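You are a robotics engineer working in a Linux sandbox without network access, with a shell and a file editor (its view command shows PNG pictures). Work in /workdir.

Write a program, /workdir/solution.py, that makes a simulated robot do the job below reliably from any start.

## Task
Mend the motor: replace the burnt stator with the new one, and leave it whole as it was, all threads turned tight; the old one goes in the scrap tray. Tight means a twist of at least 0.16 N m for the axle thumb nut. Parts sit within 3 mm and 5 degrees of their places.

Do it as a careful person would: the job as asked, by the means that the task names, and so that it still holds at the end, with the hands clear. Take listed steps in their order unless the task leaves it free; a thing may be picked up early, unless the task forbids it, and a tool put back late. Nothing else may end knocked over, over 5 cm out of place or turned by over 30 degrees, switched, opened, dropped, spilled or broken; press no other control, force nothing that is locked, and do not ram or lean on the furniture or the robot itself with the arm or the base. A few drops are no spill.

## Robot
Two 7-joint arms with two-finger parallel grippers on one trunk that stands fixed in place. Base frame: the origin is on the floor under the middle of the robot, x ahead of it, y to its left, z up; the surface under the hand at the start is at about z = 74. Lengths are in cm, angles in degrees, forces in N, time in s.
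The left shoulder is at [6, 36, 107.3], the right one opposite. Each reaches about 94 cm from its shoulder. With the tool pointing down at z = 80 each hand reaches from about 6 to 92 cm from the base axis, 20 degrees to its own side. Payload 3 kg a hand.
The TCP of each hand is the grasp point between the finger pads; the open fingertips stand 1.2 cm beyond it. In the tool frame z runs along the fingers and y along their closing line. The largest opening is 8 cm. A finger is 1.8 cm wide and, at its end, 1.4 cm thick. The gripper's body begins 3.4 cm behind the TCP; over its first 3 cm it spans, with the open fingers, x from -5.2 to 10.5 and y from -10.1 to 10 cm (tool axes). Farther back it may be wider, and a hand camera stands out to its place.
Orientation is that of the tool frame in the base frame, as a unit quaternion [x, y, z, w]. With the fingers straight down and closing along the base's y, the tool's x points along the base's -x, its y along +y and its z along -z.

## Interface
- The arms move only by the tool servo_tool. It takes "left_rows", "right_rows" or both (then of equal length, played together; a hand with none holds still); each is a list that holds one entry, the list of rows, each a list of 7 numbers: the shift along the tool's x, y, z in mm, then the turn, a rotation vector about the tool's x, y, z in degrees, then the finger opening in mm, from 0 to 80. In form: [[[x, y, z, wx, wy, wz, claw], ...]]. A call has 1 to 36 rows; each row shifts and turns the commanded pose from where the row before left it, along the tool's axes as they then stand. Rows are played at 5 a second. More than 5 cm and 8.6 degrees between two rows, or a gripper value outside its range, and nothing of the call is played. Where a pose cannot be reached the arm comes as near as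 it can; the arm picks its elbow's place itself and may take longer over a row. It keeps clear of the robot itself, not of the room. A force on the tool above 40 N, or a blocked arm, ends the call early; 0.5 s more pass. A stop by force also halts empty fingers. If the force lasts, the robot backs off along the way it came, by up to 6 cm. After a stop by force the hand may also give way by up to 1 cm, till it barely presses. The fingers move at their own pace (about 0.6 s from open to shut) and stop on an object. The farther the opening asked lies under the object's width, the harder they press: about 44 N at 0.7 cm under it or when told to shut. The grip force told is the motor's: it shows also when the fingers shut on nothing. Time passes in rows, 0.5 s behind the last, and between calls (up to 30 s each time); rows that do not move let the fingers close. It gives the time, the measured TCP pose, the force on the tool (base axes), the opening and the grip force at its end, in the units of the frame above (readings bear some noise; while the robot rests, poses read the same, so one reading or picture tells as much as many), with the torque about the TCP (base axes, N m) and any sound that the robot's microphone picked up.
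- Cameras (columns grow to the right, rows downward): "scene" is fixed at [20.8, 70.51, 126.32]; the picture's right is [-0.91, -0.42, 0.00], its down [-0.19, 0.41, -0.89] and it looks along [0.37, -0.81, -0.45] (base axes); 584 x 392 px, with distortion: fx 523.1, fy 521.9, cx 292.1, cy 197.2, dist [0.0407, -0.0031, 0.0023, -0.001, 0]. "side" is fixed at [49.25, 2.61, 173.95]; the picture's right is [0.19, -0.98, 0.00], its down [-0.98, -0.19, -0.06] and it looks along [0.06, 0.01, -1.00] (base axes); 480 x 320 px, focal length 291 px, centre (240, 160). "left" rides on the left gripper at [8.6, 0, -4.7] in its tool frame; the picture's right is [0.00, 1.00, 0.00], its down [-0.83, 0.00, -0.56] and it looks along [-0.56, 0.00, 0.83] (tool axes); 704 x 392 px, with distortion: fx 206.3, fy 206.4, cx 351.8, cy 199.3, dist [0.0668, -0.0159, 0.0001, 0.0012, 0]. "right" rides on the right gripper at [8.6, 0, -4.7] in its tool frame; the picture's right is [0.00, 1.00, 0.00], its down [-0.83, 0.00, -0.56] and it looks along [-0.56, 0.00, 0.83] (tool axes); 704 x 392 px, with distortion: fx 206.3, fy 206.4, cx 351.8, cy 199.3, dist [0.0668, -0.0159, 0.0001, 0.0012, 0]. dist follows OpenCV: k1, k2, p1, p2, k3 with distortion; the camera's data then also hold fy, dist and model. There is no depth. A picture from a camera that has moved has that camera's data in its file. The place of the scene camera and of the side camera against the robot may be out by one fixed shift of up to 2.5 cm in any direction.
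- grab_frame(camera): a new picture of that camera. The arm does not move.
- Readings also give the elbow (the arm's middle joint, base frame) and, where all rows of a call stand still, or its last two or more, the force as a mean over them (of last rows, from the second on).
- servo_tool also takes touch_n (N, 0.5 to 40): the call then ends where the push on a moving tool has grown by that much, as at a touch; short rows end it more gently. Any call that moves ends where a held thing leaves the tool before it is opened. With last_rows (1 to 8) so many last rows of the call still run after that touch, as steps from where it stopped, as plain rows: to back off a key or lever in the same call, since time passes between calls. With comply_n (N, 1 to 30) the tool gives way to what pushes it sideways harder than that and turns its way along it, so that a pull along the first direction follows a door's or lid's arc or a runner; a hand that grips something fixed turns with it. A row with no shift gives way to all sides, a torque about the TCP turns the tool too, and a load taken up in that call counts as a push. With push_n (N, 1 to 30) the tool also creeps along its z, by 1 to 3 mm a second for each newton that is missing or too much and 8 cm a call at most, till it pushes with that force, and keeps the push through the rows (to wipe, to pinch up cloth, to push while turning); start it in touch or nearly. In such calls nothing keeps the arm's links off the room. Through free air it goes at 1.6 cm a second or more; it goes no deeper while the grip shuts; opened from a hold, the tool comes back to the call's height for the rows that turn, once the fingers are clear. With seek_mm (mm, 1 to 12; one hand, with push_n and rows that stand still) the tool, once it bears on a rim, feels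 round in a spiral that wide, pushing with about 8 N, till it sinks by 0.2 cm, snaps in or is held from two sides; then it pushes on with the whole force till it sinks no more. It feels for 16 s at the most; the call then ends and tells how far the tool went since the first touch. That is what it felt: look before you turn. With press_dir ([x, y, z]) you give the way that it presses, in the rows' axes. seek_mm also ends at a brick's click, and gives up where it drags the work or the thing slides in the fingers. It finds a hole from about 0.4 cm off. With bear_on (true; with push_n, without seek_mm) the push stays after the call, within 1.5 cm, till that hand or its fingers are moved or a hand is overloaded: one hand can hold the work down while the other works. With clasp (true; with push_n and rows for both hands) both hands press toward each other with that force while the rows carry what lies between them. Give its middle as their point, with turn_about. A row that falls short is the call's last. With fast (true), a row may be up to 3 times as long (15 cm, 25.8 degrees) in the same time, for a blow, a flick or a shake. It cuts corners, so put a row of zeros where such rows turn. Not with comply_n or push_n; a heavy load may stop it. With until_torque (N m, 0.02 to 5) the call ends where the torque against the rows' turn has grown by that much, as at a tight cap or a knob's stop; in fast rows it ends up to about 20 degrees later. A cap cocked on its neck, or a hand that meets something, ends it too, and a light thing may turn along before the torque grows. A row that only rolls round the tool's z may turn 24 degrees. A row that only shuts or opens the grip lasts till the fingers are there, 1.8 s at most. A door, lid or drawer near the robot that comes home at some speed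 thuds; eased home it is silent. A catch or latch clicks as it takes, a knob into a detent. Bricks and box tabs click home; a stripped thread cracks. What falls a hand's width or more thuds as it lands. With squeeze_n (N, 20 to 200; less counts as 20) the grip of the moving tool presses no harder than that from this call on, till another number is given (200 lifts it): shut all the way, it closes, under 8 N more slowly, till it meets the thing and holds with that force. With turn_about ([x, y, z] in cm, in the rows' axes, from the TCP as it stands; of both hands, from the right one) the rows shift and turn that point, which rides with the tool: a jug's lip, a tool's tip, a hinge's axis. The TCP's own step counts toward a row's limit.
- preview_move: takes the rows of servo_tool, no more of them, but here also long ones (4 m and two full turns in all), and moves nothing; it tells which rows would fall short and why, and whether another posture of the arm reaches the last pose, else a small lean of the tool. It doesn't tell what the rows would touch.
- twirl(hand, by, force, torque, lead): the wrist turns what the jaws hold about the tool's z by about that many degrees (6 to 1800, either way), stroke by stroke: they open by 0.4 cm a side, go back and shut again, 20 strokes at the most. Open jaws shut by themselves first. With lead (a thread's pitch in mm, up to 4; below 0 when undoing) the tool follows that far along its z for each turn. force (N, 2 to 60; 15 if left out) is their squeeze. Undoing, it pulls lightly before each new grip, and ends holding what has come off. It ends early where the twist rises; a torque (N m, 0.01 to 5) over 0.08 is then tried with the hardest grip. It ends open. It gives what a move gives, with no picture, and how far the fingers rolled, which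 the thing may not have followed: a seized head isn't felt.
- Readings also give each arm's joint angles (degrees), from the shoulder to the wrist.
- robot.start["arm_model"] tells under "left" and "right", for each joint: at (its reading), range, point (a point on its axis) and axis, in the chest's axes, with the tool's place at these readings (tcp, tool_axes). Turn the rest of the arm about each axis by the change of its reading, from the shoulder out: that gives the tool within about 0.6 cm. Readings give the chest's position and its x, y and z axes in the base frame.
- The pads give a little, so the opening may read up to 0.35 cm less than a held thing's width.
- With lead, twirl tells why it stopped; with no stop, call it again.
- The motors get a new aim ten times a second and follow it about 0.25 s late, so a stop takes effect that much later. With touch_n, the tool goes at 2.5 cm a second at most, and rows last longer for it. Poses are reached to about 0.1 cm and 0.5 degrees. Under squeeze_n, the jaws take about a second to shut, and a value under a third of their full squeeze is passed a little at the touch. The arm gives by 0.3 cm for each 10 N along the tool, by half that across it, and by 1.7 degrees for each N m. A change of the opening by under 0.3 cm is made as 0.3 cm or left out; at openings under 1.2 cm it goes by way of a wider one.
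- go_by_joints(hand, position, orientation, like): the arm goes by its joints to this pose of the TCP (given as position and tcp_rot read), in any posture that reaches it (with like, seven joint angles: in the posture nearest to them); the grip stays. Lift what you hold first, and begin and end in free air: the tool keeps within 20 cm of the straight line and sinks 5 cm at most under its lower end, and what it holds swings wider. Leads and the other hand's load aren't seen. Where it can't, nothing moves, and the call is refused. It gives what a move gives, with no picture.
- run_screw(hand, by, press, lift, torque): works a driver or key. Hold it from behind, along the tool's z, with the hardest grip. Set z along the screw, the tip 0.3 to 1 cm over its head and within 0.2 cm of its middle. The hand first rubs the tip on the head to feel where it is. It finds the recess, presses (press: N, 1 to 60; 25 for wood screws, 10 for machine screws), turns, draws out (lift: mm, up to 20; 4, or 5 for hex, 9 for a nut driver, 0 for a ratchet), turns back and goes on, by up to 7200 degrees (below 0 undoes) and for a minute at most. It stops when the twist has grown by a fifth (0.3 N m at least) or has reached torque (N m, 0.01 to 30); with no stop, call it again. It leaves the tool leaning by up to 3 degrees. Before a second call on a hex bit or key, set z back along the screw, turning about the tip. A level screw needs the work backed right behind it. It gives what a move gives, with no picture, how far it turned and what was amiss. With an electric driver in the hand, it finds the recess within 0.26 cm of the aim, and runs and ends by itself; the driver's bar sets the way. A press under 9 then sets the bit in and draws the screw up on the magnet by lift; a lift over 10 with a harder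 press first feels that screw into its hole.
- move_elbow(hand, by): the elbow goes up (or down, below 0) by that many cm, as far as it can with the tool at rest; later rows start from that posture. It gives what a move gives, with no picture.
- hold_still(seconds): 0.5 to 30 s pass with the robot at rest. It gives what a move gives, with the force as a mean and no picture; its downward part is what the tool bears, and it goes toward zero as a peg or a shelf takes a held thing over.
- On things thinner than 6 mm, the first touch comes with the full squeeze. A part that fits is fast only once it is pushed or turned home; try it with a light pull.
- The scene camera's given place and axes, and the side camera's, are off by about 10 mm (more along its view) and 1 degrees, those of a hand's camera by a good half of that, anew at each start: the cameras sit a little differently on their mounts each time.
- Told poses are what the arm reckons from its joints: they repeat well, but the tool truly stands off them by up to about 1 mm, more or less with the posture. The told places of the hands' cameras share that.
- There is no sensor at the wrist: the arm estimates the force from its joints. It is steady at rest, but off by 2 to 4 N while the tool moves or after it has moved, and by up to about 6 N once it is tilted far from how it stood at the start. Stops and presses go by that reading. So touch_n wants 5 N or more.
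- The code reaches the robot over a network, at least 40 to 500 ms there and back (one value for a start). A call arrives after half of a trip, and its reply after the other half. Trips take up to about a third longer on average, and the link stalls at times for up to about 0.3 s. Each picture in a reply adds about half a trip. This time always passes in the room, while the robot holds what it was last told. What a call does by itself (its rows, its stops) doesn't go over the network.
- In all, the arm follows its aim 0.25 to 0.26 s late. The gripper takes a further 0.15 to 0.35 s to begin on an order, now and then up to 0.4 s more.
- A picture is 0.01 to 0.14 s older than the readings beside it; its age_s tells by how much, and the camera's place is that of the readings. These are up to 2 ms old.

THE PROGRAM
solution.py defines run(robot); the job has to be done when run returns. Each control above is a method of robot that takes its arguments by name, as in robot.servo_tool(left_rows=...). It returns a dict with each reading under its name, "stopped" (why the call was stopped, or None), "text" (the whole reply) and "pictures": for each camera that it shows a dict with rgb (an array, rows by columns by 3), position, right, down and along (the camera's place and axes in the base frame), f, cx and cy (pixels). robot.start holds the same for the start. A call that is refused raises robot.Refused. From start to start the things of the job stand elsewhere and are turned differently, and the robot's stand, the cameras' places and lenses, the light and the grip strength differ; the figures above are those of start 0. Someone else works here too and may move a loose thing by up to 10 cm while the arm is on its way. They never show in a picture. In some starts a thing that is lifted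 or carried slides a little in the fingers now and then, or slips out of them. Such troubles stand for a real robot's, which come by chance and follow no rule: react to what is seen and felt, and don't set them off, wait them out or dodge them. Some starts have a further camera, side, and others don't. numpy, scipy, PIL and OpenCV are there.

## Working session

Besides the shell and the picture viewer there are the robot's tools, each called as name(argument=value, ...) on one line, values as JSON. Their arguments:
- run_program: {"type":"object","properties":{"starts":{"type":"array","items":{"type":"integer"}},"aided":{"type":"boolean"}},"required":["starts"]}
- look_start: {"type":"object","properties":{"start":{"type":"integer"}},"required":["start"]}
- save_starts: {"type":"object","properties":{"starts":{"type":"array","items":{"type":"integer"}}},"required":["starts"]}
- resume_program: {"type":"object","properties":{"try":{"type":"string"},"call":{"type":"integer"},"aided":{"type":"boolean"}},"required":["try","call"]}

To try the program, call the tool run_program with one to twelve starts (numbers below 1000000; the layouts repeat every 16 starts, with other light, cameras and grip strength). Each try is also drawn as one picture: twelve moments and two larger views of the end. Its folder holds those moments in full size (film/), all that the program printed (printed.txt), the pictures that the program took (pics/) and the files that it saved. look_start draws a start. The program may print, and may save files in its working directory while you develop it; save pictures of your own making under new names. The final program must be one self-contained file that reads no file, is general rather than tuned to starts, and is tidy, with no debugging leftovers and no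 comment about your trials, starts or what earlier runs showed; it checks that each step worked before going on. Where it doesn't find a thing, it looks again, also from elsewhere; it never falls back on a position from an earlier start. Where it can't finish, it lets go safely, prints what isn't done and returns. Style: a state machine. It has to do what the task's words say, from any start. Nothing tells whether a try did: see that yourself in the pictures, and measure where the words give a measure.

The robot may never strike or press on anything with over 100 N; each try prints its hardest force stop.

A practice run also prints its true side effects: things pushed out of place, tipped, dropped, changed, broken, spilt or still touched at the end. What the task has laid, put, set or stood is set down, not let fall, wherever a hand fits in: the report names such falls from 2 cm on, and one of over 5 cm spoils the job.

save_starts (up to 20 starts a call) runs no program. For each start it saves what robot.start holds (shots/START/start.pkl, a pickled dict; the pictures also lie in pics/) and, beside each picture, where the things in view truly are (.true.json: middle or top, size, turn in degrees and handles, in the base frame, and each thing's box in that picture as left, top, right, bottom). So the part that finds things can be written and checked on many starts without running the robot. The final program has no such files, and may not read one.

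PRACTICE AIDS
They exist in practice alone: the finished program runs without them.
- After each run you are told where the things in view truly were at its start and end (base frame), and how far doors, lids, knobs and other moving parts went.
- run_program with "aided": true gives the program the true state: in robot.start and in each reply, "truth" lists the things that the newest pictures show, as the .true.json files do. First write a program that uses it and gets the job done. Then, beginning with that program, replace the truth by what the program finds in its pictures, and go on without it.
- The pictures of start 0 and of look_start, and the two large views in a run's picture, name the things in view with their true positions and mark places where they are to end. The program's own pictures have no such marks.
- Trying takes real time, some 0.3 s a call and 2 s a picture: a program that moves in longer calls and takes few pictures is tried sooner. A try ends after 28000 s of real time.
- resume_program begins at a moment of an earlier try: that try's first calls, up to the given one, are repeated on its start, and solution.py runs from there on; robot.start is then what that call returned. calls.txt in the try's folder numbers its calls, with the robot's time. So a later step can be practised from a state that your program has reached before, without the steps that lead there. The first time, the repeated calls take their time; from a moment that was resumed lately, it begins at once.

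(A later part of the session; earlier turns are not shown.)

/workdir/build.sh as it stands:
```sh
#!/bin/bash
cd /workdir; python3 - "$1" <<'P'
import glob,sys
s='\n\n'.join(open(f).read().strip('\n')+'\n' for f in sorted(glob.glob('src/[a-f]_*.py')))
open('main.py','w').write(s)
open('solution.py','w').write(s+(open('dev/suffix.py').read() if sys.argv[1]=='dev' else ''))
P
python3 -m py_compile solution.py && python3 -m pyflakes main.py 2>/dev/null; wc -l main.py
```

```bash
cd /workdir; sed -n 1280,1690p solution.py
```

```text
            free = self.turn_nut(low - high, press=0.08, until_torque=2.5 * NUT_TWIST)
            arm.grip(NUT_OPEN, bearing=True)
            turns += max(high - arm.pose[3], 45) / 360
            if not free or nut.frame.origin[2] < bench.table + nut.seat + 0.01:
                self.tight = self.nut_resists()
        self.let_go(NUT_OPEN)
        nut.frame = bench.spot(nut, [arm.look()], bench.stand.origin, 1)
        if nut.frame is None:
            raise Trouble("it is not to be seen on the axle")
        return self.choose if bench.is_seated(nut) else self.unscrew

    def inspect(self):
        """Look once more whether the burnt stator lies in the tray."""
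        self.use(self.main)
        self.part, self.inspected = self.burnt, True
        self.check_scrap()
        return self.choose

    def finish(self):
        """Take the hands away."""
        self.switch_to(None)
        print("The motor is mended: new stator in, nut tight, burnt stator in the tray.")

    def recover(self):
        """Get the hand clear after a setback, and find out what became of the part."""
        arm, part = self.arm, self.part
        if arm.held is not None and not self.is_gripping():
            self.last_seen, arm.held = arm.tool.origin, None
        elif part.frame is not None:
            self.last_seen = part.frame.origin
        part.frame = None
        self.tight &= part is not self.nut
        if arm.held is None and arm.gap > arm.opening + 0.15:
            arm.grip(arm.gap + 1.2, bearing=True)
        rise = np.clip(self.bench.table + 12 - arm.pose[2], 0, None if self.near_axle() else HOVER)
        arm.move(arm.pose + rise * UP, 0.7)
        return self.choose if arm.held is None else self.park

    def give_up(self):
        """Lay down what is held, take the hands away, and say what is left to do."""
        steps = (self.recover, self.park, lambda: self.switch_to(None)) if self.main else ()
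        for step in steps:
            try:
                if step != self.park or self.arm.held is not None:
                    step()
            except (Trouble, self.robot.Refused) as trouble:
                print(f"Could not tidy up: {trouble}")
        stack = self.bench.stack() if self.main else []
        left = [f"{part.name} not fitted" for part in self.rebuilt if part not in stack or self.burnt in stack]
        if not (self.main and self.bench.is_scrapped(self.burnt)):
            left.append("burnt stator not in the tray")
        print("NOT DONE:", ", ".join(left + ["nut not tight"] * (not self.tight)) or "last check failed")

    # ------------------------------------------------------------ moving about

    def switch_to(self, arm):
        """Make way for an arm by drawing the other one back; with None, draw both back.

        An arm swings aside while it is stretched and then draws straight in, which keeps its elbow off the walls.
        """
        for other in self.arms:
            if other is not arm and apart(other.pose, other.rest) > 1:
                self.arm = other
                self.travel(other.stretched)
                self.travel(other.rest)
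        self.arm = arm or self.arm

    def use(self, arm):
        self.switch_to(arm)
        if arm.is_wound_up:
            self.travel(arm.stretched)
            arm.unwind()
        if arm.bias is None:
            arm.bias = self.calibrate()[0].origin - self.bench.stand.origin
        return arm

    def near_axle(self):
        return apart(self.arm.pose, self.bench.stand.origin) < 4

    def load(self):
        return np.zeros((0, 3)) if self.arm.held is None else self.arm.held.outward(self.part.skin())

    def cleared(self, pose, opening, room):
        """A pose, raised till the hand and its load have that much room."""
        pose, solids = np.array(pose, float), self.bench.solids()
        while pose[2] < self.bench.table + 34 and self.bench.room(
                solids, self.arm.within_reach(pose), opening, self.load()) < room:
            pose[2] += 0.7
        return pose

    def travel(self, goal, opening=None):
        """Go to a pose over whatever stands between. A load is carried low."""
        arm = self.arm
        opening = arm.opening if opening is None else opening
        arm.tuck_elbow()
        start, change, laden = arm.pose, goal - arm.pose, arm.held is not None
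        count = int(max(np.hypot(*change[:2]) / (2 if laden else 3), np.hypot(*change[3:]) / 7) + 0.9)
        if count:
            way = start + change * np.linspace(0, 1, count + 1)[:, None]
            way[:, 2] = (min if laden else max)(start[2], goal[2])
            heights = np.array([self.cleared(pose, max(opening, arm.gap), CLEARANCE)[2] for pose in way])
            heights[[0, -1]] = np.maximum(heights[[0, -1]], (start[2], goal[2]))
            heights = np.minimum(np.maximum.accumulate(heights), np.maximum.accumulate(heights[::-1])[::-1])
            steps = np.abs(np.subtract.outer(np.arange(count + 1), np.arange(count + 1)))
            way[:, 2] = (heights - 1.5 * np.maximum(steps - 1, 0)).max(axis=1)
            way = [arm.within_reach(pose) for pose in way]
            if way[0][2] > start[2] + 0.1:
                arm.move(way[0], 2.5)
            arm.opening = opening
            if not arm.send([row for pose in way[1:] for row in arm.rows_to(pose, 4)] + arm.rows_rest(1)):
                raise Trouble("the hand met something on its way")
        arm.opening = opening
        if np.abs(goal - arm.pose).max() > 0.01 or not laden and abs(arm.gap - opening) > 0.3:
            arm.move(goal, 2.0)
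        if laden:
            self.check_grip()

    def look_from(self, place, height, yaw):
        pose = self.cleared((*place[:2], self.bench.table + height, yaw, 0), 8, 1.9)
        self.travel(self.arm.within_reach(pose), 8 if self.arm.held is None else None)
        return self.arm.look()

    def look_round(self, place, height):
        """Pictures from three sides of a place, or of the nearest one in reach; by the arm that is out, if it can."""
        def poses(arm):
            nearest = [arm.within_reach((*place[:2], self.bench.table + height, yaw, 0)) for yaw in (-90, 0, 90)]
            return [pose for pose in nearest if arm.reaches(pose, 0)]

        def cost(arm):
            short = max((apart(pose, place) for pose in poses(arm)), default=0)
            return 5 * (arm is not self.arm) + short - 20 * len(poses(arm))

        arm, views = self.use(min(self.arms, key=cost)), []
        for pose in poses(arm)[::-1 if arm.pose[3] > 0 else 1]:
            with suppress(OutOfReach):
                views.append(self.look_from(place, height, pose[3]))
        return views or [arm.look()]

    def calibrate(self):
        """Fit the camera's mount and the stand to views from three sides; gives the stand and the views."""
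        arm, stand, first = self.arm, self.bench.stand, self.main is None
        views = [self.bench.overviews[self.arms.index(arm)], self.look_from(stand.origin, 24, 0)]
        if first:
            (_, stand), = search(views[1:], MOTOR_MARKS, stand.origin, 5, 0.5, stand.yaw + np.arange(-12, 13, 3))
        spread = SLIDING_TURNING if first else NEARLY_FIXED
        stand, _ = fit(views, plate_outline, stand, spread, (12, 8, 5), MOUNT_SPREAD)
        views += [self.look_from(stand.origin, 14.5, yaw * arm.outwards) for yaw in (65, -90)]
        stand, _ = fit(views, plate_outline, stand, spread, (30, 20, 12, 8, 5), MOUNT_SPREAD)
        if first:
            stand = max((stand, stand @ Frame.at(0, 0, 0, 180)),
                        key=lambda frame: fit(views, stand_outline, frame, FIXED, (2.5,))[1])
        stand, share = fit(views, stand_outline, stand, spread, (4, 3, 2, 1.5), MOUNT_SPREAD)
        if share < 0.45:
            arm.mount[:] = 0
            raise Trouble("the stand's outline does not fit the pictures")
        return stand, views

    # ------------------------------------------------------------ planning

    def is_next(self, part):
        stack = [other for other in self.bench.stack() if other is not part]
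        return stack + [part] == self.rebuilt[:len(stack) + 1]

    def destination(self, arm, held):
        """The pose and opening at which an arm can leave the part where it belongs now; else None."""
        bench, part = self.bench, self.part
        if part is self.burnt:
            spots = [(np.hypot(x, y), bench.tray.outward((x, y, TRAY_FLOOR)))
                     for x, y in product((0, -1.5, 1.5), (0, -2.2, 2.2))]
            return self.plan_set_down(arm, held, spots, bench.tray.yaw + np.arange(-360, 360, 15))
        if arm is not self.main or not self.is_next(part):
            return None
        seat = bench.on_axle(part.seat, bench.stand.yaw + part.home)
        home = (seat @ held.inverse() @ DOWN).yaw
        yaws = self.turn_range()[1:] if part is self.nut else home + np.arange(-360, 361, part.period)
        poses = [placing(part, held, seat.origin, yaw) for yaw in yaws]
        return bench.roomiest([((abs(pose[3]) + 2 * abs(wrap(pose[3] - home))) / 60, pose, part.width + 1.6)
                               for pose in poses if abs(pose[4]) < 3 and arm.reaches(pose, 0.2)], bench.backdrop())

    def plan_set_down(self, arm, held, spots, yaws):
        """The best pose and opening for laying the part on one of the spots; on its rim it has to be taken again."""
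        bench, part, options = self.bench, self.part, []
        solids, (_, tilt) = bench.solids(but=part), release_lean(held)
        for (cost, place), yaw in product(spots, yaws):
            pose = placing(part, held, place, yaw)
            again = (*pose[:2], place[2] + 1.8, yaw, LEAN_RANGE[int(tilt < 0)])
            if arm.reaches(pose) and (abs(tilt) < 45 or arm.reaches(again, 2) and bench.room(solids, again, 8) > 0.5):
                options += [(cost + abs(yaw) / 60 + extra, pose, part.width + 2 * slack) for slack, extra in SLACKS]
        return bench.roomiest(options, solids)

    def plan_parking(self):
        """A pose and opening for laying the part down near by, with room round it, for the arm that needs it next."""
        arm, bench, part = self.arm, self.bench, self.part
        taker = self.main
        if part is self.burnt:
            taker = min(self.arms, key=lambda arm: apart(arm.shoulder, bench.tray.origin))
        places = bench.stand.origin + [(x, y, 0) for x in range(-32, 13, 2) for y in range(-32, 33, 2)]
        ways = np.linspace((*arm.pose[:2], bench.table), places, 10) + (0, 0, 0.5)
        gaps = np.min([solid.distance(ways.reshape(-1, 3)) for solid in bench.solids(but=part)], axis=0)
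        gaps = gaps.reshape(10, -1) - part.radius
        over_things, over_tray, gaps = (gaps < 1.5).mean(axis=0), bench.in_tray(ways[2:], -3).any(axis=0), gaps[-1]
        costs = (np.hypot(*(places[:, :2] - arm.pose[:2]).T) * (0.25 + 0.5 * over_things) + 8 * over_tray
                 + np.maximum(7 - gaps, 0) * 1.5 + 8 * ~bench.is_bare_table(places, part.radius + 6.5))
        usable = (gaps > 2.5) & bench.is_bare_table(places, part.radius + 2.5) & ~bench.in_tray(places)
        spots = [(cost, place) for cost, place in zip(costs[usable], places[usable])
                 if all(each.reaches((*place, 0, 0), 3) for each in (arm, taker))]
        plan = self.plan_set_down(arm, arm.held, sorted(spots, key=lambda spot: spot[0])[:25], range(-180, 181, 30))
        if plan is None:
            raise Trouble("there is no free place for it")
        return plan

    def grasps(self):
        """The ways in which the fingers can lie round the part: (cost, pose, width across)."""
        bench, part = self.bench, self.part
        on_axle, askew, points = bench.is_on_axle(part), bench.is_askew(part), part.frame.outward(part.skin())
        middle, third = points.mean(axis=0), part.flats[1] / 3
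        for flat, off in product(part.flat_yaws(), (0,) if on_axle else (0, -third, third)):
            yaw = flat + off
            skew = abs(tool_frame((0, 0, 0, yaw, 0)).axes[:, 1] @ part.frame.axes[:, 2])
            width = part.width * np.sqrt(1 - min(skew, 1) ** 2) + part.height * skew
            for lean in (0,) if on_axle or skew > 0.35 else LEANS:
                release, tilt = release_lean(tool_frame((0, 0, 0, yaw, lean)).inverse() @ part.frame)
                undone = min(abs(tilt), 60 + abs(abs(tilt) - 90)) + 20 * skew if skew <= 0.35 else 140 - 20 * skew
                cost = (abs(lean) + abs(release)) / 8 + abs(yaw) / 60 + undone + 3 * (off != 0 and not askew)
                deep = max(middle[2] + 0.55, points[:, 2].min() + 0.13 + tip_depth(lean))
                shallow = middle[2] + 0.1 + tip_depth(lean)
                for share in (0,) if on_axle else (0, 0.5, 1):
                    pose = np.array([*middle[:2], deep + share * (shallow - deep), yaw, lean])
                    missed = sum((np.abs(pose - miss) < (0.6, 0.6, 0.2, 20, 10)).all() for miss in self.misses)
                    yield cost + 9 * share + 12 * missed, pose, width

    def plan_grasp(self):
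        """The pose, opening and arm that take the part with most room, and if they can straight to its place."""
        bench, part = self.bench, self.part
        on_axle, options, onward = bench.is_on_axle(part), [], {}
        for (cost, pose, width), arm in product(self.grasps(), self.arms):
            if not arm.reaches(pose, 0.2 if on_axle and arm is self.main else 0.6):
                continue
            direct = not bench.is_askew(part) and (pose[4] % 15 if part is self.burnt else pose[4]) == 0
            key = (arm, pose[3] if part.period == 360 else None, pose[4]) if direct else None
            if key not in onward:
                onward[key] = key and self.destination(arm, tool_frame(pose).inverse() @ part.frame)
            cost += 2 * (arm is not self.main) + (7 if onward[key] is None else abs(onward[key][0][3]) / 60)
            options += [(cost + extra, pose, width + 2 * slack, arm) for slack, extra in SLACKS]
        plan = bench.roomiest(options, bench.backdrop() if on_axle else bench.solids(but=part))
        if plan is None:
            raise Trouble("no hand has room to take it")
        return plan

    # ------------------------------------------------------------ handling

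    def is_gripping(self):
        return self.arm.opening + 0.3 < self.arm.gap < np.hypot(2 * self.part.radius, self.part.height)

    def check_grip(self):
        if not self.is_gripping():
            raise Trouble("it is not between the fingers")

    def look_again(self, just_found):
        """How the pose of a grasp changes by a look from right over the part; None if that is too much."""
        part, planned = self.part, self.part.frame
        self.last_seen = planned.origin
        part.frame = self.bench.spot(part, [self.arm.look()], planned.origin, 13) or (planned if just_found else None)
        if part.frame is None:
            return None
        shift, turn = part.frame.origin - planned.origin, wrap(part.frame.yaw - planned.yaw, part.period)
        return np.array([*shift, turn, 0]) if np.linalg.norm(shift) < 0.35 and abs(turn) < 6 else None

    def lift(self):
        """Raise the part that the fingers have shut on, till it is clear of the axle or of the loose things."""
        arm, bench, part = self.arm, self.bench, self.part
        askew, points, rise = bench.is_askew(part), part.frame.outward(part.skin()), HOVER
        if apart(points.mean(axis=0), bench.stand.origin) < part.radius + 1.5:
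            rise = bench.table + AXLE_TOP + CLEARANCE + 0.2 - points[:, 2].min()
        arm.held, part.frame = arm.tool.inverse() @ part.frame, None
        arm.held.origin[1] = 0
        arm.move(arm.pose + rise * UP, 0.6)
        self.check_grip()
        return self.park if askew else self.carry

    def measure_load(self, view):
        """Find how the part sits in the fingers; False if it does not sit square."""
        arm, part = self.arm, self.part
        guess = arm.tool @ arm.held
        frame, share = fit([view], part.outline, guess, FLOATING, CLOSING_IN)
        if abs(frame.origin[2] - guess.origin[2]) < 0.15:
            frame, share = fit([view], part.outline, guess, SLIDING, CLOSING_IN)
        frame = with_turn(view, part, frame) if share > 0.4 else None
        if frame is not None:
            arm.held = arm.tool.inverse() @ frame
        return frame is not None

    def set_down(self, pose, opening):
        arm = self.arm
        if arm.feel(pose + 1.1 * UP, 6):
            arm.feel(pose - 0.6 * UP, 5, 0.14, bearing=True)
        self.check_grip()
        if arm.tool.origin[2] > pose[2] + 1.4:
            self.bench.clutter.append(Solid.cylinder(Frame.at(*pose[:2], self.bench.table), 3, 0, 2.5))
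            raise Trouble("something lies under it")
        self.let_go(opening)

    def let_go(self, opening):
        """Open the fingers and rise from the part."""
        arm = self.arm
        if arm.held is not None:
            self.part.frame = Frame.at(*arm.tool.outward(arm.held.origin), (arm.tool @ arm.held).yaw)
        self.last_seen, arm.held = self.part.frame.origin, None
        arm.ease_off()
        arm.grip(opening, bearing=True)
        arm.send(arm.rows_to(arm.pose + 1.5 * UP, 0.5) + arm.rows_to(arm.pose + (HOVER - 1.5) * UP, 1.4)
                 + arm.rows_rest(1))

    def find_tray(self, view):
        """Measure the tray again, since it is loose and may have been moved."""
        bench = self.bench
        if bench.spot_tray([view], bench.tray.origin, 12):
            return
        for x, y in LOOKOUTS[:4]:
            if bench.spot_tray([self.look_from(bench.tray.origin + (x / 2, y / 2, 0), 20, 0)], bench.tray.origin, 25):
                return
        raise Trouble("the tray is not to be seen")

    def check_scrap(self):
        view = self.look_from(self.bench.tray.origin + (4, 0, 0), 14, 0)
        self.find_tray(view)
        self.last_seen = self.bench.tray.origin
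        self.burnt.frame = self.bench.spot(self.burnt, [view], self.last_seen, 13)

    # ------------------------------------------------------------ the nut

    def turn_range(self):
        """The lowest and highest yaw between which the main hand turns freely over the axle."""
        bench, arm = self.bench, self.main
        place = bench.on_axle(self.nut.seat + GRIP).origin
        ends = []
        for step in (-5, 5):
            yaw = middle = round(arm.bearing(place) / 2)
            while abs(yaw - middle) < 110 and arm.reaches((*place, yaw + step, 0), 0) and bench.room(
                    bench.backdrop(), (*place, yaw + step, 0), NUT_OPEN) > 1.5:
                yaw += step
            ends.append(yaw)
        return ends

    def stroke(self):
        """The lowest and highest yaw of a stroke, both with the fingers on the nut's flats."""
        low, high = self.turn_range()
        yaws = [yaw for yaw in self.nut.flat_yaws() if low <= yaw <= high]
        if len(yaws) < 2:
            raise Trouble("the hand has no room to turn")
        return yaws[0], yaws[-1]

    def go_round_nut(self, yaw):
        """Bring the open fingers round the nut on the axle, at a yaw."""
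        arm, nut = self.arm, self.nut
        pose = np.array([*nut.frame.origin, yaw, 0]) + (GRIP - 0.05) * UP
        if np.linalg.norm(arm.pose[:3] - pose[:3]) < 0.6:
            arm.send(arm.rows_round(nut.frame.origin, yaw - arm.pose[3]) + arm.rows_to(pose))
            return
        self.travel(pose + 2.5 * UP, NUT_OPEN)
        if not arm.feel(pose, 8):
            raise Trouble("the fingers met something on the way down")
        arm.settle(pose)

    def turn_nut(self, turn, press=0.0, **options):
        """Shut the fingers and turn the nut along its thread; False if the turn was stopped."""
        arm, nut = self.arm, self.nut
        before = arm.pose[3]
        rows = arm.rows_grip(NUT_SHUT) + arm.rows_to(arm.pose - press * UP)
        done = arm.send(rows + arm.rows_round(nut.frame.origin, turn, PITCH * turn / 360), True, **options)
        self.check_grip()
        turn = arm.pose[3] - before
        height = max(nut.seat, nut.frame.origin[2] - self.bench.table + PITCH * turn / 360)
        nut.frame = self.bench.on_axle(height, nut.frame.yaw + turn)
        return done

    def nut_is_threaded(self):
        """Whether the nut holds against a light pull."""
        arm = self.arm
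        before = arm.tool.origin[2]
        arm.send(arm.rows_to(arm.pose + 0.35 * UP), bearing=True)
        threaded = arm.tool.origin[2] - before < 0.15
        arm.send(arm.rows_to(arm.pose - 0.35 * UP), bearing=True)
        return threaded

    def nut_resists(self):
        """Turn the nut on in small steps; whether it bears the twist that it needs.

        The wrist's torque is only an estimate, so the fingers have to tell the same: their
        squeeze gives the twist at which the nut stays behind and prises them apart.
        """
        arm = self.arm
        self.go_round_nut(self.stroke()[1])
        idle, at_wrist, narrowest, twist = arm.read("moment")[2], 0.0, np.inf, 0.0
        for step in (0, *[7.5] * 8):
            self.turn_nut(-step)
            at_wrist = max(at_wrist, arm.read("moment")[2] - idle)
            narrowest = min(narrowest, arm.gap)
            if arm.gap > narrowest + 0.07:
                twist = min(at_wrist, arm.read("grasp_force") * NUT_FLAT)
            if twist > 1.25 * NUT_TWIST:
                break
        arm.grip(NUT_OPEN, bearing=True)
        return twist > 1.25 * NUT_TWIST


def run(robot):
    Job(robot).work()
```

run_program(starts=[312,313,314,315,316,317,318,319,320,321,322,323])

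```text
start 312: the program ran to its end; ended at 769 s after 352 calls; force stops 1, the hardest at 40 N; side effects: none; picture: runs/041_start312/film.png
truly, at the start (base frame, cm): new stator middle [83.8, -2.7, 74.7], turned -94.0 degrees; brass collar middle [75.5, -1.0, 81.5], turned -90.0 degrees; motor bell middle [75.5, -1.0, 79.9], turned -90.0 degrees; axle thumb nut middle [75.5, -1.0, 82.6], turned -90.0 degrees; burnt stator middle [75.5, -1.0, 79.5], turned -90.0 degrees; scrap tray top [77.0, 23.0, 74.4], turned -90.0 degrees; scrap tray middle [77.0, 23.0, 75.5], turned -90.0 degrees; leaflet middle [99.3, 8.8, 87.3], turned -86.0 degrees
truly, at the end (base frame, cm): new stator middle [75.5, -1.0, 79.5], turned -90.0 degrees; brass collar middle [75.5, -1.0, 81.5], turned -90.0 degrees; motor bell middle [75.5, -1.0, 79.9], turned -91.0 degrees; axle thumb nut middle [75.5, -1.0, 82.6], turned -80.0 degrees; burnt stator middle [77.0, 23.0, 75.1], turned -120.0 degrees; scrap tray top [77.0, 23.0, 74.4], turned -90.0 degrees
Setback in 'pick' (bell): it slipped from the fingers
The motor is mended: new stator in, nut tight, burnt stator in the tray.

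start 313: the program ran to its end; ended at 525 s after 308 calls; force stops 0; side effects: none; picture: runs/041_start313/film.png
truly, at the start (base frame, cm): new stator middle [58.4, -15.4, 74.7], turned 78.0 degrees; brass collar middle [50.5, -11.0, 81.5], turned -90.0 degrees; motor bell middle [50.5, -11.0, 79.9], turned -90.0 degrees; axle thumb nut middle [50.5, -11.0, 82.6], turned -90.0 degrees; burnt stator middle [50.5, -11.0, 79.5], turned -90.0 degrees; scrap tray top [52.0, 13.0, 74.4], turned -90.0 degrees; scrap tray middle [52.0, 13.0, 75.5], turned -90.0 degrees; leaflet middle [79.7, -9.9, 87.3], turned -103.0 degrees
truly, at the end (base frame, cm): new stator middle [50.5, -11.0, 79.5], turned -92.0 degrees; brass collar middle [50.5, -11.0, 81.5], turned -90.0 degrees; motor bell middle [50.5, -11.0, 79.9], turned -89.0 degrees; axle thumb nut middle [50.5, -11.0, 82.6], turned -77.0 degrees; burnt stator middle [52.0, 12.9, 75.1], turned -60.0 degrees; scrap tray top [52.0, 13.0, 74.4], turned -90.0 degrees; scrap tray middle [52.0, 13.0, 75.5], turned -90.0 degrees
The motor is mended: new stator in, nut tight, burnt stator in the tray.

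start 314: the program ran to its end; ended at 674 s after 382 calls; force stops 0; side effects: none; picture: runs/041_start314/film.png
truly, at the start (base frame, cm): new stator middle [66.3, -18.0, 74.7], turned 164.0 degrees; brass collar middle [75.5, 4.0, 81.5], turned -90.0 degrees; motor bell middle [75.5, 4.0, 79.9], turned -90.0 degrees; axle thumb nut middle [75.5, 4.0, 82.6], turned -90.0 degrees; burnt stator middle [75.5, 4.0, 79.5], turned -90.0 degrees; scrap tray top [65.4, 4.5, 74.4], turned 89.0 degrees; scrap tray middle [65.4, 4.5, 75.5], turned 89.0 degrees
truly, at the end (base frame, cm): new stator middle [75.5, 4.0, 79.5], turned -91.0 degrees; brass collar middle [75.5, 4.0, 81.5], turned -90.0 degrees; motor bell middle [75.5, 4.0, 79.9], turned -88.0 degrees; axle thumb nut middle [75.5, 4.0, 82.6], turned -34.0 degrees; burnt stator middle [65.5, 4.7, 75.1], turned -61.0 degrees; scrap tray top [65.4, 4.5, 74.4], turned 89.0 degrees
Setback in 'fit_on' (thumb nut): it slipped from the fingers
Setback in 'fit_on' (thumb nut): it slipped from the fingers
The motor is mended: new stator in, nut tight, burnt stator in the tray.

start 315: the program ran to its end; ended at 689 s after 360 calls; force stops 0; side effects: none; picture: runs/041_start315/film.png
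truly, at the start (base frame, cm): new stator middle [69.6, -23.2, 74.7], turned -4.0 degrees; brass collar middle [75.5, -6.0, 81.5], turned -90.0 degrees; motor bell middle [75.5, -6.0, 79.9], turned -90.0 degrees; axle thumb nut middle [75.5, -6.0, 82.6], turned -90.0 degrees; burnt stator middle [75.5, -6.0, 79.5], turned -90.0 degrees; scrap tray top [77.0, 18.0, 74.4], turned -90.0 degrees; scrap tray middle [77.0, 18.0, 75.5], turned -90.0 degrees
truly, at the end (base frame, cm): new stator middle [75.5, -6.0, 79.5], turned -89.0 degrees; brass collar middle [75.5, -6.0, 81.5], turned -89.0 degrees; motor bell middle [75.5, -6.0, 79.9], turned -92.0 degrees; axle thumb nut middle [75.5, -6.0, 82.6], turned -81.0 degrees; burnt stator middle [77.0, 17.9, 75.1], turned -120.0 degrees; scrap tray top [77.0, 18.0, 74.4], turned -90.0 degrees
Setback in 'pick' (bell): it slipped from the fingers
The motor is mended: new stator in, nut tight, burnt stator in the tray.

start 316: the program ran to its end; ended at 597 s after 328 calls; force stops 0; side effects: none; picture: runs/041_start316/film.png
truly, at the start (base frame, cm): new stator middle [62.4, -28.9, 74.7], turned -126.0 degrees; brass collar middle [80.5, -11.0, 81.5], turned -90.0 degrees; motor bell middle [80.5, -11.0, 79.9], turned -90.0 degrees; axle thumb nut middle [80.5, -11.0, 82.6], turned -90.0 degrees; burnt stator middle [80.5, -11.0, 79.5], turned -90.0 degrees; scrap tray top [82.0, 13.0, 74.4], turned -90.0 degrees; scrap tray middle [82.0, 13.0, 75.5], turned -90.0 degrees
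truly, at the end (base frame, cm): new stator middle [80.5, -11.0, 79.5], turned -88.0 degrees; brass collar middle [80.5, -11.0, 81.5], turned -90.0 degrees; motor bell middle [80.5, -11.0, 79.9], turned -91.0 degrees; axle thumb nut middle [80.5, -11.0, 82.6], turned -83.0 degrees; burnt stator middle [80.5, 13.0, 75.1], turned -91.0 degrees; scrap tray top [82.0, 13.0, 74.4], turned -90.0 degrees
The motor is mended: new stator in, nut tight, burnt stator in the tray.

start 317: the program ran to its end; ended at 650 s after 342 calls; force stops 0; side effects: none; picture: runs/041_start317/film.png
truly, at the start (base frame, cm): new stator middle [81.1, -25.2, 74.7], turned -98.0 degrees; brass collar middle [75.5, -6.0, 81.5], turned -90.0 degrees; motor bell middle [75.5, -6.0, 79.9], turned -90.0 degrees; axle thumb nut middle [75.5, -6.0, 82.6], turned -90.0 degrees; burnt stator middle [75.5, -6.0, 79.5], turned -90.0 degrees; scrap tray top [77.0, 18.0, 74.4], turned -90.0 degrees; scrap tray middle [77.0, 18.0, 75.5], turned -90.0 degrees
truly, at the end (base frame, cm): new stator middle [75.5, -6.0, 79.5], turned -90.0 degrees; brass collar middle [75.5, -6.0, 81.5], turned -90.0 degrees; motor bell middle [75.5, -6.0, 79.9], turned -91.0 degrees; axle thumb nut middle [75.5, -6.0, 82.6], turned -82.0 degrees; burnt stator middle [77.0, 17.8, 75.1], turned -60.0 degrees; scrap tray top [77.0, 18.0, 74.4], turned -90.0 degrees
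The motor is mended: new stator in, nut tight, burnt stator in the tray.

start 318: the program ran to its end; ended at 869 s after 425 calls; force stops 0; side effects: none; picture: runs/041_start318/film.png
truly, at the start (base frame, cm): new stator middle [68.3, -17.2, 74.7], turned 171.0 degrees; brass collar middle [75.5, -11.0, 81.5], turned -90.0 degrees; motor bell middle [75.5, -11.0, 79.9], turned -90.0 degrees; axle thumb nut middle [75.5, -11.0, 82.6], turned -90.0 degrees; burnt stator middle [75.5, -11.0, 79.5], turned -90.0 degrees; scrap tray top [77.0, 13.0, 74.4], turned -90.0 degrees; scrap tray middle [77.0, 13.0, 75.5], turned -90.0 degrees
truly, at the end (base frame, cm): new stator middle [75.5, -11.0, 79.5], turned -90.0 degrees; brass collar middle [75.5, -11.0, 81.5], turned -90.0 degrees; motor bell middle [75.5, -11.0, 79.9], turned -88.0 degrees; axle thumb nut middle [75.5, -11.0, 82.6], turned -83.0 degrees; burnt stator middle [77.0, 13.0, 75.1], turned -46.0 degrees; scrap tray top [77.0, 13.0, 74.4], turned -90.0 degrees
Setback in 'scrap' (burnt stator): it slipped from the fingers
Setback in 'scrap' (burnt stator): it slipped from the fingers
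Setback in 'pick' (burnt stator): it slipped from the fingers
The motor is mended: new stator in, nut tight, burnt stator in the tray.

start 319: the program ran to its end; ended at 792 s after 384 calls; force stops 0; side effects: none; picture: runs/041_start319/film.png
truly, at the start (base frame, cm): new stator middle [70.4, -36.4, 74.7], turned 102.0 degrees; brass collar middle [75.5, -11.0, 81.5], turned -90.0 degrees; motor bell middle [75.5, -11.0, 79.9], turned -90.0 degrees; axle thumb nut middle [75.5, -11.0, 82.6], turned -90.0 degrees; burnt stator middle [75.5, -11.0, 79.5], turned -90.0 degrees; scrap tray top [77.0, 13.0, 74.4], turned -90.0 degrees; scrap tray middle [77.0, 13.0, 75.5], turned -90.0 degrees
truly, at the end (base frame, cm): new stator middle [75.5, -11.0, 79.5], turned -90.0 degrees; brass collar middle [75.5, -11.0, 81.5], turned -90.0 degrees; motor bell middle [75.5, -11.0, 79.9], turned -93.0 degrees; axle thumb nut middle [75.5, -11.0, 82.6], turned -83.0 degrees; burnt stator middle [77.0, 13.1, 75.1], turned -63.0 degrees; scrap tray top [77.0, 13.0, 74.4], turned -90.0 degrees
Setback in 'park' (burnt stator): it slipped from the fingers
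The motor is mended: new stator in, nut tight, burnt stator in the tray.

start 320: the program ran to its end; ended at 538 s after 291 calls; force stops 0; side effects: none; picture: runs/041_start320/film.png
truly, at the start (base frame, cm): new stator middle [47.9, -11.1, 74.7], turned 106.0 degrees; brass collar middle [65.5, -1.0, 81.5], turned -90.0 degrees; motor bell middle [65.5, -1.0, 79.9], turned -90.0 degrees; axle thumb nut middle [65.5, -1.0, 82.6], turned -90.0 degrees; burnt stator middle [65.5, -1.0, 79.5], turned -90.0 degrees; scrap tray top [67.0, 23.0, 74.4], turned -90.0 degrees; scrap tray middle [67.0, 23.0, 75.5], turned -90.0 degrees
truly, at the end (base frame, cm): new stator middle [65.5, -1.0, 79.5], turned -90.0 degrees; brass collar middle [65.5, -1.0, 81.5], turned -90.0 degrees; motor bell middle [65.5, -1.0, 79.9], turned -91.0 degrees; axle thumb nut middle [65.5, -1.0, 82.6], turned -77.0 degrees; burnt stator middle [67.0, 22.9, 75.1], turned -60.0 degrees; scrap tray top [67.0, 23.0, 74.4], turned -90.0 degrees
The motor is mended: new stator in, nut tight, burnt stator in the tray.

start 321: the program ran to its end; ended at 624 s after 321 calls; force stops 0; side effects: none; picture: runs/041_start321/film.png
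truly, at the start (base frame, cm): new stator middle [56.7, -10.9, 74.7], turned -9.0 degrees; brass collar middle [70.5, -6.0, 81.5], turned -90.0 degrees; motor bell middle [70.5, -6.0, 79.9], turned -90.0 degrees; axle thumb nut middle [70.5, -6.0, 82.6], turned -90.0 degrees; burnt stator middle [70.5, -6.0, 79.5], turned -90.0 degrees; scrap tray top [72.0, 18.0, 74.4], turned -90.0 degrees; scrap tray middle [72.0, 18.0, 75.5], turned -90.0 degrees
truly, at the end (base frame, cm): new stator middle [70.5, -6.0, 79.5], turned -91.0 degrees; brass collar middle [70.5, -6.0, 81.5], turned -90.0 degrees; motor bell middle [70.5, -6.0, 79.9], turned -91.0 degrees; axle thumb nut middle [70.5, -6.0, 82.6], turned -79.0 degrees; burnt stator middle [71.9, 18.0, 75.1], turned -121.0 degrees; scrap tray top [72.0, 18.0, 74.4], turned -90.0 degrees
The motor is mended: new stator in, nut tight, burnt stator in the tray.

start 322: the program ran to its end; ended at 648 s after 348 calls; force stops 0; side effects: none; picture: runs/041_start322/film.png
truly, at the start (base frame, cm): new stator middle [61.5, -16.5, 74.7], turned 129.0 degrees; brass collar middle [70.5, -16.0, 81.5], turned -90.0 degrees; motor bell middle [70.5, -16.0, 79.9], turned -90.0 degrees; axle thumb nut middle [70.5, -16.0, 82.6], turned -90.0 degrees; burnt stator middle [70.5, -16.0, 79.5], turned -90.0 degrees; scrap tray top [72.0, 8.0, 74.4], turned -90.0 degrees; scrap tray middle [72.0, 8.0, 75.5], turned -90.0 degrees
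truly, at the end (base frame, cm): new stator middle [70.5, -16.0, 79.5], turned -91.0 degrees; brass collar middle [70.5, -16.0, 81.5], turned -90.0 degrees; motor bell middle [70.5, -16.0, 79.9], turned -91.0 degrees; axle thumb nut middle [70.5, -16.0, 82.6], turned -84.0 degrees; burnt stator middle [70.3, 7.9, 75.1], turned -151.0 degrees; scrap tray top [72.0, 8.0, 74.4], turned -90.0 degrees
Setback in 'pick' (burnt stator): it slipped from the fingers
The motor is mended: new stator in, nut tight, burnt stator in the tray.

start 323: the program ran to its end; ended at 510 s after 286 calls; force stops 0; side effects: none; picture: runs/041_start323/film.png
truly, at the start (base frame, cm): new stator middle [70.8, -28.1, 74.7], turned 105.0 degrees; brass collar middle [65.5, -11.0, 81.5], turned -90.0 degrees; motor bell middle [65.5, -11.0, 79.9], turned -90.0 degrees; axle thumb nut middle [65.5, -11.0, 82.6], turned -90.0 degrees; burnt stator middle [65.5, -11.0, 79.5], turned -90.0 degrees; scrap tray top [67.0, 13.0, 74.4], turned -90.0 degrees; scrap tray middle [67.0, 13.0, 75.5], turned -90.0 degrees
truly, at the end (base frame, cm): new stator middle [65.5, -11.0, 79.5], turned -91.0 degrees; brass collar middle [65.5, -11.0, 81.5], turned -90.0 degrees; motor bell middle [65.5, -11.0, 79.9], turned -91.0 degrees; axle thumb nut middle [65.5, -11.0, 82.6], turned -82.0 degrees; burnt stator middle [66.9, 12.9, 75.1], turned -120.0 degrees; scrap tray top [67.0, 13.0, 74.4], turned -90.0 degrees
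The motor is mended: new stator in, nut tight, burnt stator in the tray.
```

View /workdir/runs/041_start312/film.png

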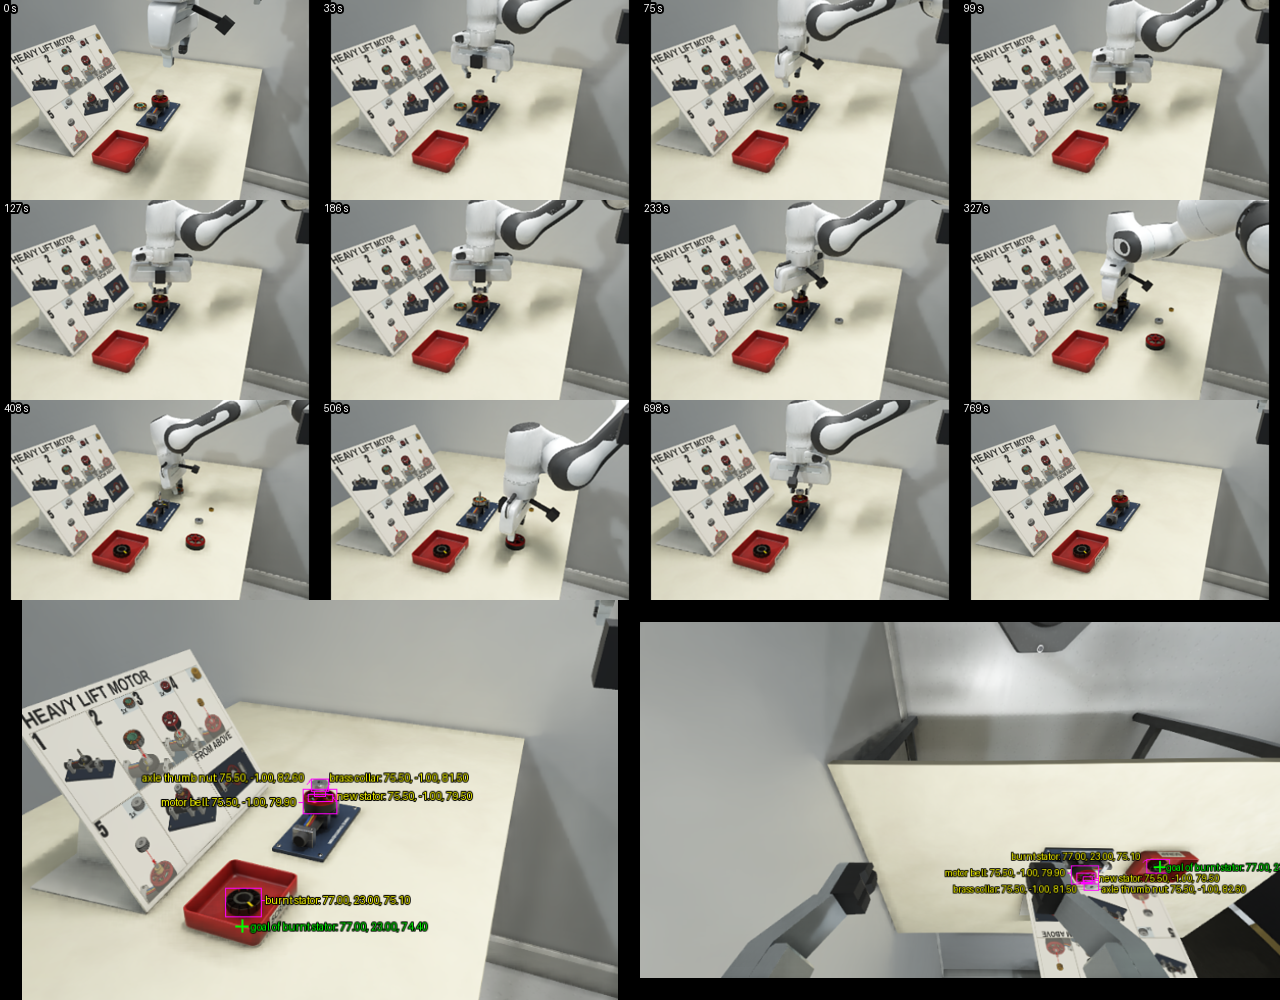

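```bash
cd /workdir; ls runs/041_start312; cat runs/041_start312/printed.txt; grep -n -i "stop\|force" runs/041_start312/calls.txt | cut -c1-260 | head -60; head -5 runs/041_start312/calls.txt | cut -c1-300
```

```text
calls.txt
film
film.png
pics
printed.txt
solution.py
Setback in 'pick' (bell): it slipped from the fingers
The motor is mended: new stator in, nut tight, burnt stator in the tray.
1 2.0 s servo_tool
2 3.6 s servo_tool
3 4.0 s grab_frame
4 4.9 s grab_frame
5 9.9 s servo_tool
```

```bash
cd /workdir; cp solution.py tmp/final_041.py; ./build.sh dev; cat dev/suffix.py | head -90
```

```text
1687 main.py


# ======== dev only ========
import pickle, time as _time
np.set_printoptions(precision=2, suppress=True, linewidth=220)
_J = {}
import builtins as _b
_log = open('log.txt', 'w')
def print(*a):
    _b.print(*a, file=_log, flush=True)
    if str(a[0]).startswith(('NOT DONE', 'END', 'Could')): _b.print(str(a[0])[:70])
_NAMES = {'bell': 'motor bell', 'collar': 'brass collar', 'thumb nut': 'axle thumb nut', 'burnt stator': 'burnt stator', 'new stator': 'new stator'}
class _Spy:
    def __init__(s, robot): s._r = robot; s.n = 0; s.t = 0; s.truth = {}; s.last = None
    def __getattr__(s, k):
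        f = getattr(s._r, k)
        if k in ('start', 'Refused'): return f
        def g(**kw):
            if s.n > 1000: raise SystemExit('call cap')
            r = f(**kw); s.n += 1; s.t = r.get('time', s.t); s.last = r
            if k == 'grab_frame': s.truth = {o['name']: o for o in r.get('truth') or [] if 'centre' in o}
            heard = [l for l in r['text'].split('\n') if l.startswith('heard')]
            if heard or (r.get('stopped') and 'as much as was asked' not in r['stopped'] and 'it sank and' not in r['stopped']): print('      [%d] %s %s' % (s.n, (r.get('stopped') or '')[:110], heard or ''))
            return r
        return g
def _tr(part):
    o = _J['spy'].truth.get(_NAMES[part.name])
    return None if o is None else (o['centre'][:2], o['foot_top_z'][0], o['yaw'], o['tilt'])
def _fr(f): return None if f is None else '%s y%.1f t%.0f' % (f.origin, f.yaw, f.tilt)
_look = Arm.look
def look(self):
    v = _look(self); spy = _J['spy']; job = _J['job']; r = spy.last
    pic = dict(r['pictures'][self.side])
    pickle.dump(dict(pic=pic, p=self.tool.origin, q=self.read('tcp_rot'), gap=self.gap, truth=r.get('truth'), mount=self.mount.copy(), state=_J.get('state'), part=job.part and job.part.name, side=self.side,
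                     held=None if self.held is None else (self.held.origin, self.held.axes), stand=None if job.bench.stand is None else (job.bench.stand.origin, job.bench.stand.yaw),
                     tray=job.bench.tray and (job.bench.tray.origin, job.bench.tray.yaw), leaflet=job.bench.leaflet and (job.bench.leaflet.origin, job.bench.leaflet.yaw),
                     known={p.name: p.frame and (p.frame.origin, p.frame.axes) for p in job.bench.parts}), open('v%03d.pkl' % spy.n, 'wb'))
    return v
Arm.look = look
def _wrap(cls, name, after):
    f = getattr(cls, name)
    def g(self, *a, **k):
        r = f(self, *a, **k); after(self, r, *a, **k); return r
    g.__name__ = name
    setattr(cls, name, g)
def _state(name):
    f = getattr(Job, name)
    def g(self):
        _J['state'] = name
        if name not in ('choose', 'carry'): print('[%d t%.0f] %s %s' % (_J['spy'].n, _J['spy'].t, name, self.part.name if self.part else ''))
        return f(self)
    g.__name__ = name
    setattr(Job, name, g)
for _n in _STATES if '_STATES' in globals() else 'survey measure choose find unscrew pick carry park scrap fit_on start_thread screw_down inspect finish recover'.split(): _state(_n)
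_wrap(Job, 'measure', lambda s, r: print('   stand', _fr(s.bench.stand), 'tray', _fr(s.bench.tray), 'leaflet', _fr(s.bench.leaflet), s.arm.side, s.arm.mount, 'range', s.turn_range()))
_wrap(Job, 'plan_grasp', lambda s, r: print('   grasp', r[0], r[1], r[2].side))
_wrap(Job, 'plan_parking', lambda s, r: print('   parking', r[0], r[1]))
_wrap(Bench, 'spot', lambda s, r, part, *a: print('   spot v%03d' % _J['spy'].n, part.name, _fr(r), 'T', _tr(part)))
_wrap(Bench, 'spot_tray', lambda s, r, *a: print('   tray v%03d' % _J['spy'].n, r, _fr(s.tray), 'T', [(o['centre'][:2], o['yaw']) for k, o in _J['spy'].truth.items() if k == 'scrap tray']))
_wrap(Bench, 'identify', lambda s, r, part, v, p: print('   identify v%03d' % _J['spy'].n, part.name, 'at', p, '->', _fr(r), 'T', _tr(part)))
_ml = Job.measure_load
def measure_load(self, view):
    h = self.arm.held; r = _ml(self, view); g = self.arm.held
    st, sh = fit([view], stand_outline, self.bench.stand, SLIDING, (3, 2, 1.5))
    print('   load v%03d' % _J['spy'].n, r, h.origin, '->', g.origin, 'turn %.1f' % wrap(g.yaw - h.yaw), _fr(self.arm.tool @ g), 'T', _tr(self.part), 'stand d', (st.origin - self.bench.stand.origin)[:2], '%.2f' % sh, 'yaw %.0f gap %.2f' % (self.arm.pose[3], self.arm.gap))
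    return r
Job.measure_load = measure_load
def _felt(s, r, pose, force, step=0.4, bearing=False):
    if not r and step > 0.2: print('   feel', r, 'at', s.tool.origin, 'under %.2f' % (s.tool.outward(s.held.origin)[2] - _J['job'].bench.table if s.held else 0), 'F', s.read('wrist_force'))
_wrap(Arm, 'feel', _felt)
_wrap(Job, 'nut_is_threaded', lambda s, r: (not r or _J['state'] != 'unscrew') and print('   threaded', r, 'h %.2f' % (s.nut.frame.origin[2] - s.bench.table)))
_wrap(Job, 'turn_nut', lambda s, r, *a, **k: r or print('   turn stopped h %.2f' % (s.nut.frame.origin[2] - s.bench.table), 'gap', s.arm.gap, 'M', s.arm.read('moment')))
_wrap(Job, 'nut_resists', lambda s, r: print('   resists', r))
_tn = Job.turn_nut
def turn_nut(self, turn, *a, **k):
    r = _tn(self, turn, *a, **k)
    if abs(turn) < 8: print('     step M %.2f gap %.2f F %.0f' % (self.arm.read('moment')[2], self.arm.gap, self.arm.read('grasp_force')))
    return r
Job.turn_nut = turn_nut
_wrap(Arm, 'press', lambda s, r, f, **k: print('   press', f, s.read('wrist_force'), s.tool.origin, 'under %.2f' % (s.tool.outward(s.held.origin)[2] - _J['job'].bench.table), [l[-24:] for l in s.reading['text'].split('\n') if 'first touch' in l]))
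_wrap(Arm, 'seek', lambda s, r: print('   press seek', s.tool.origin, 'under %.2f' % (s.tool.outward(s.held.origin)[2] - _J['job'].bench.table), [l[-24:] for l in s.reading['text'].split('\n') if 'first touch' in l]))
_te = Arm.tuck_elbow
def tuck_elbow(self):
    e = np.array(self.read('elbow')); off = apart(e, self.shoulder) * np.sin(np.radians(self.bearing(e) - self.bearing(self.pose)))
    _te(self)
    if abs(off) > 9: print('   elbow', self.side, '%.0f' % off, e, '->', self.read('elbow'))
Arm.tuck_elbow = tuck_elbow
_lg = Job.let_go
def let_go(self, opening):
    a = self.arm; print('   release F', a.read('wrist_force'), 'aim-tool %.2f tips %.2f' % (a.aim.origin[2] - a.tool.origin[2], a.tool.origin[2] - tip_depth(a.pose[4]) - self.bench.table), _J['state'], self.part.name, 'stopped' if a.reading['stopped'] else '')
```

run_program(starts=[312], aided=true)

```text
start 312: the program ran to its end; ended at 977 s after 439 calls; force stops 0; side effects: none; picture: runs/042_start312/film.png
truly, at the start (base frame, cm): new stator middle [83.8, -2.7, 74.7], turned -94.0 degrees; brass collar middle [75.5, -1.0, 81.5], turned -90.0 degrees; motor bell middle [75.5, -1.0, 79.9], turned -90.0 degrees; axle thumb nut middle [75.5, -1.0, 82.6], turned -90.0 degrees; burnt stator middle [75.5, -1.0, 79.5], turned -90.0 degrees; scrap tray top [77.0, 23.0, 74.4], turned -90.0 degrees; scrap tray middle [77.0, 23.0, 75.5], turned -90.0 degrees; leaflet middle [99.3, 8.8, 87.3], turned -86.0 degrees
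truly, at the end (base frame, cm): new stator middle [75.5, -1.0, 79.5], turned -89.0 degrees; brass collar middle [75.5, -1.0, 81.5], turned -90.0 degrees; motor bell middle [75.5, -1.0, 79.9], turned -94.0 degrees; axle thumb nut middle [75.5, -1.0, 82.6], turned -7.0 degrees; burnt stator middle [77.0, 23.0, 75.1], turned -60.0 degrees; scrap tray top [77.0, 23.0, 74.4], turned -90.0 degrees
END calls 439 t 977 cpu 53
```

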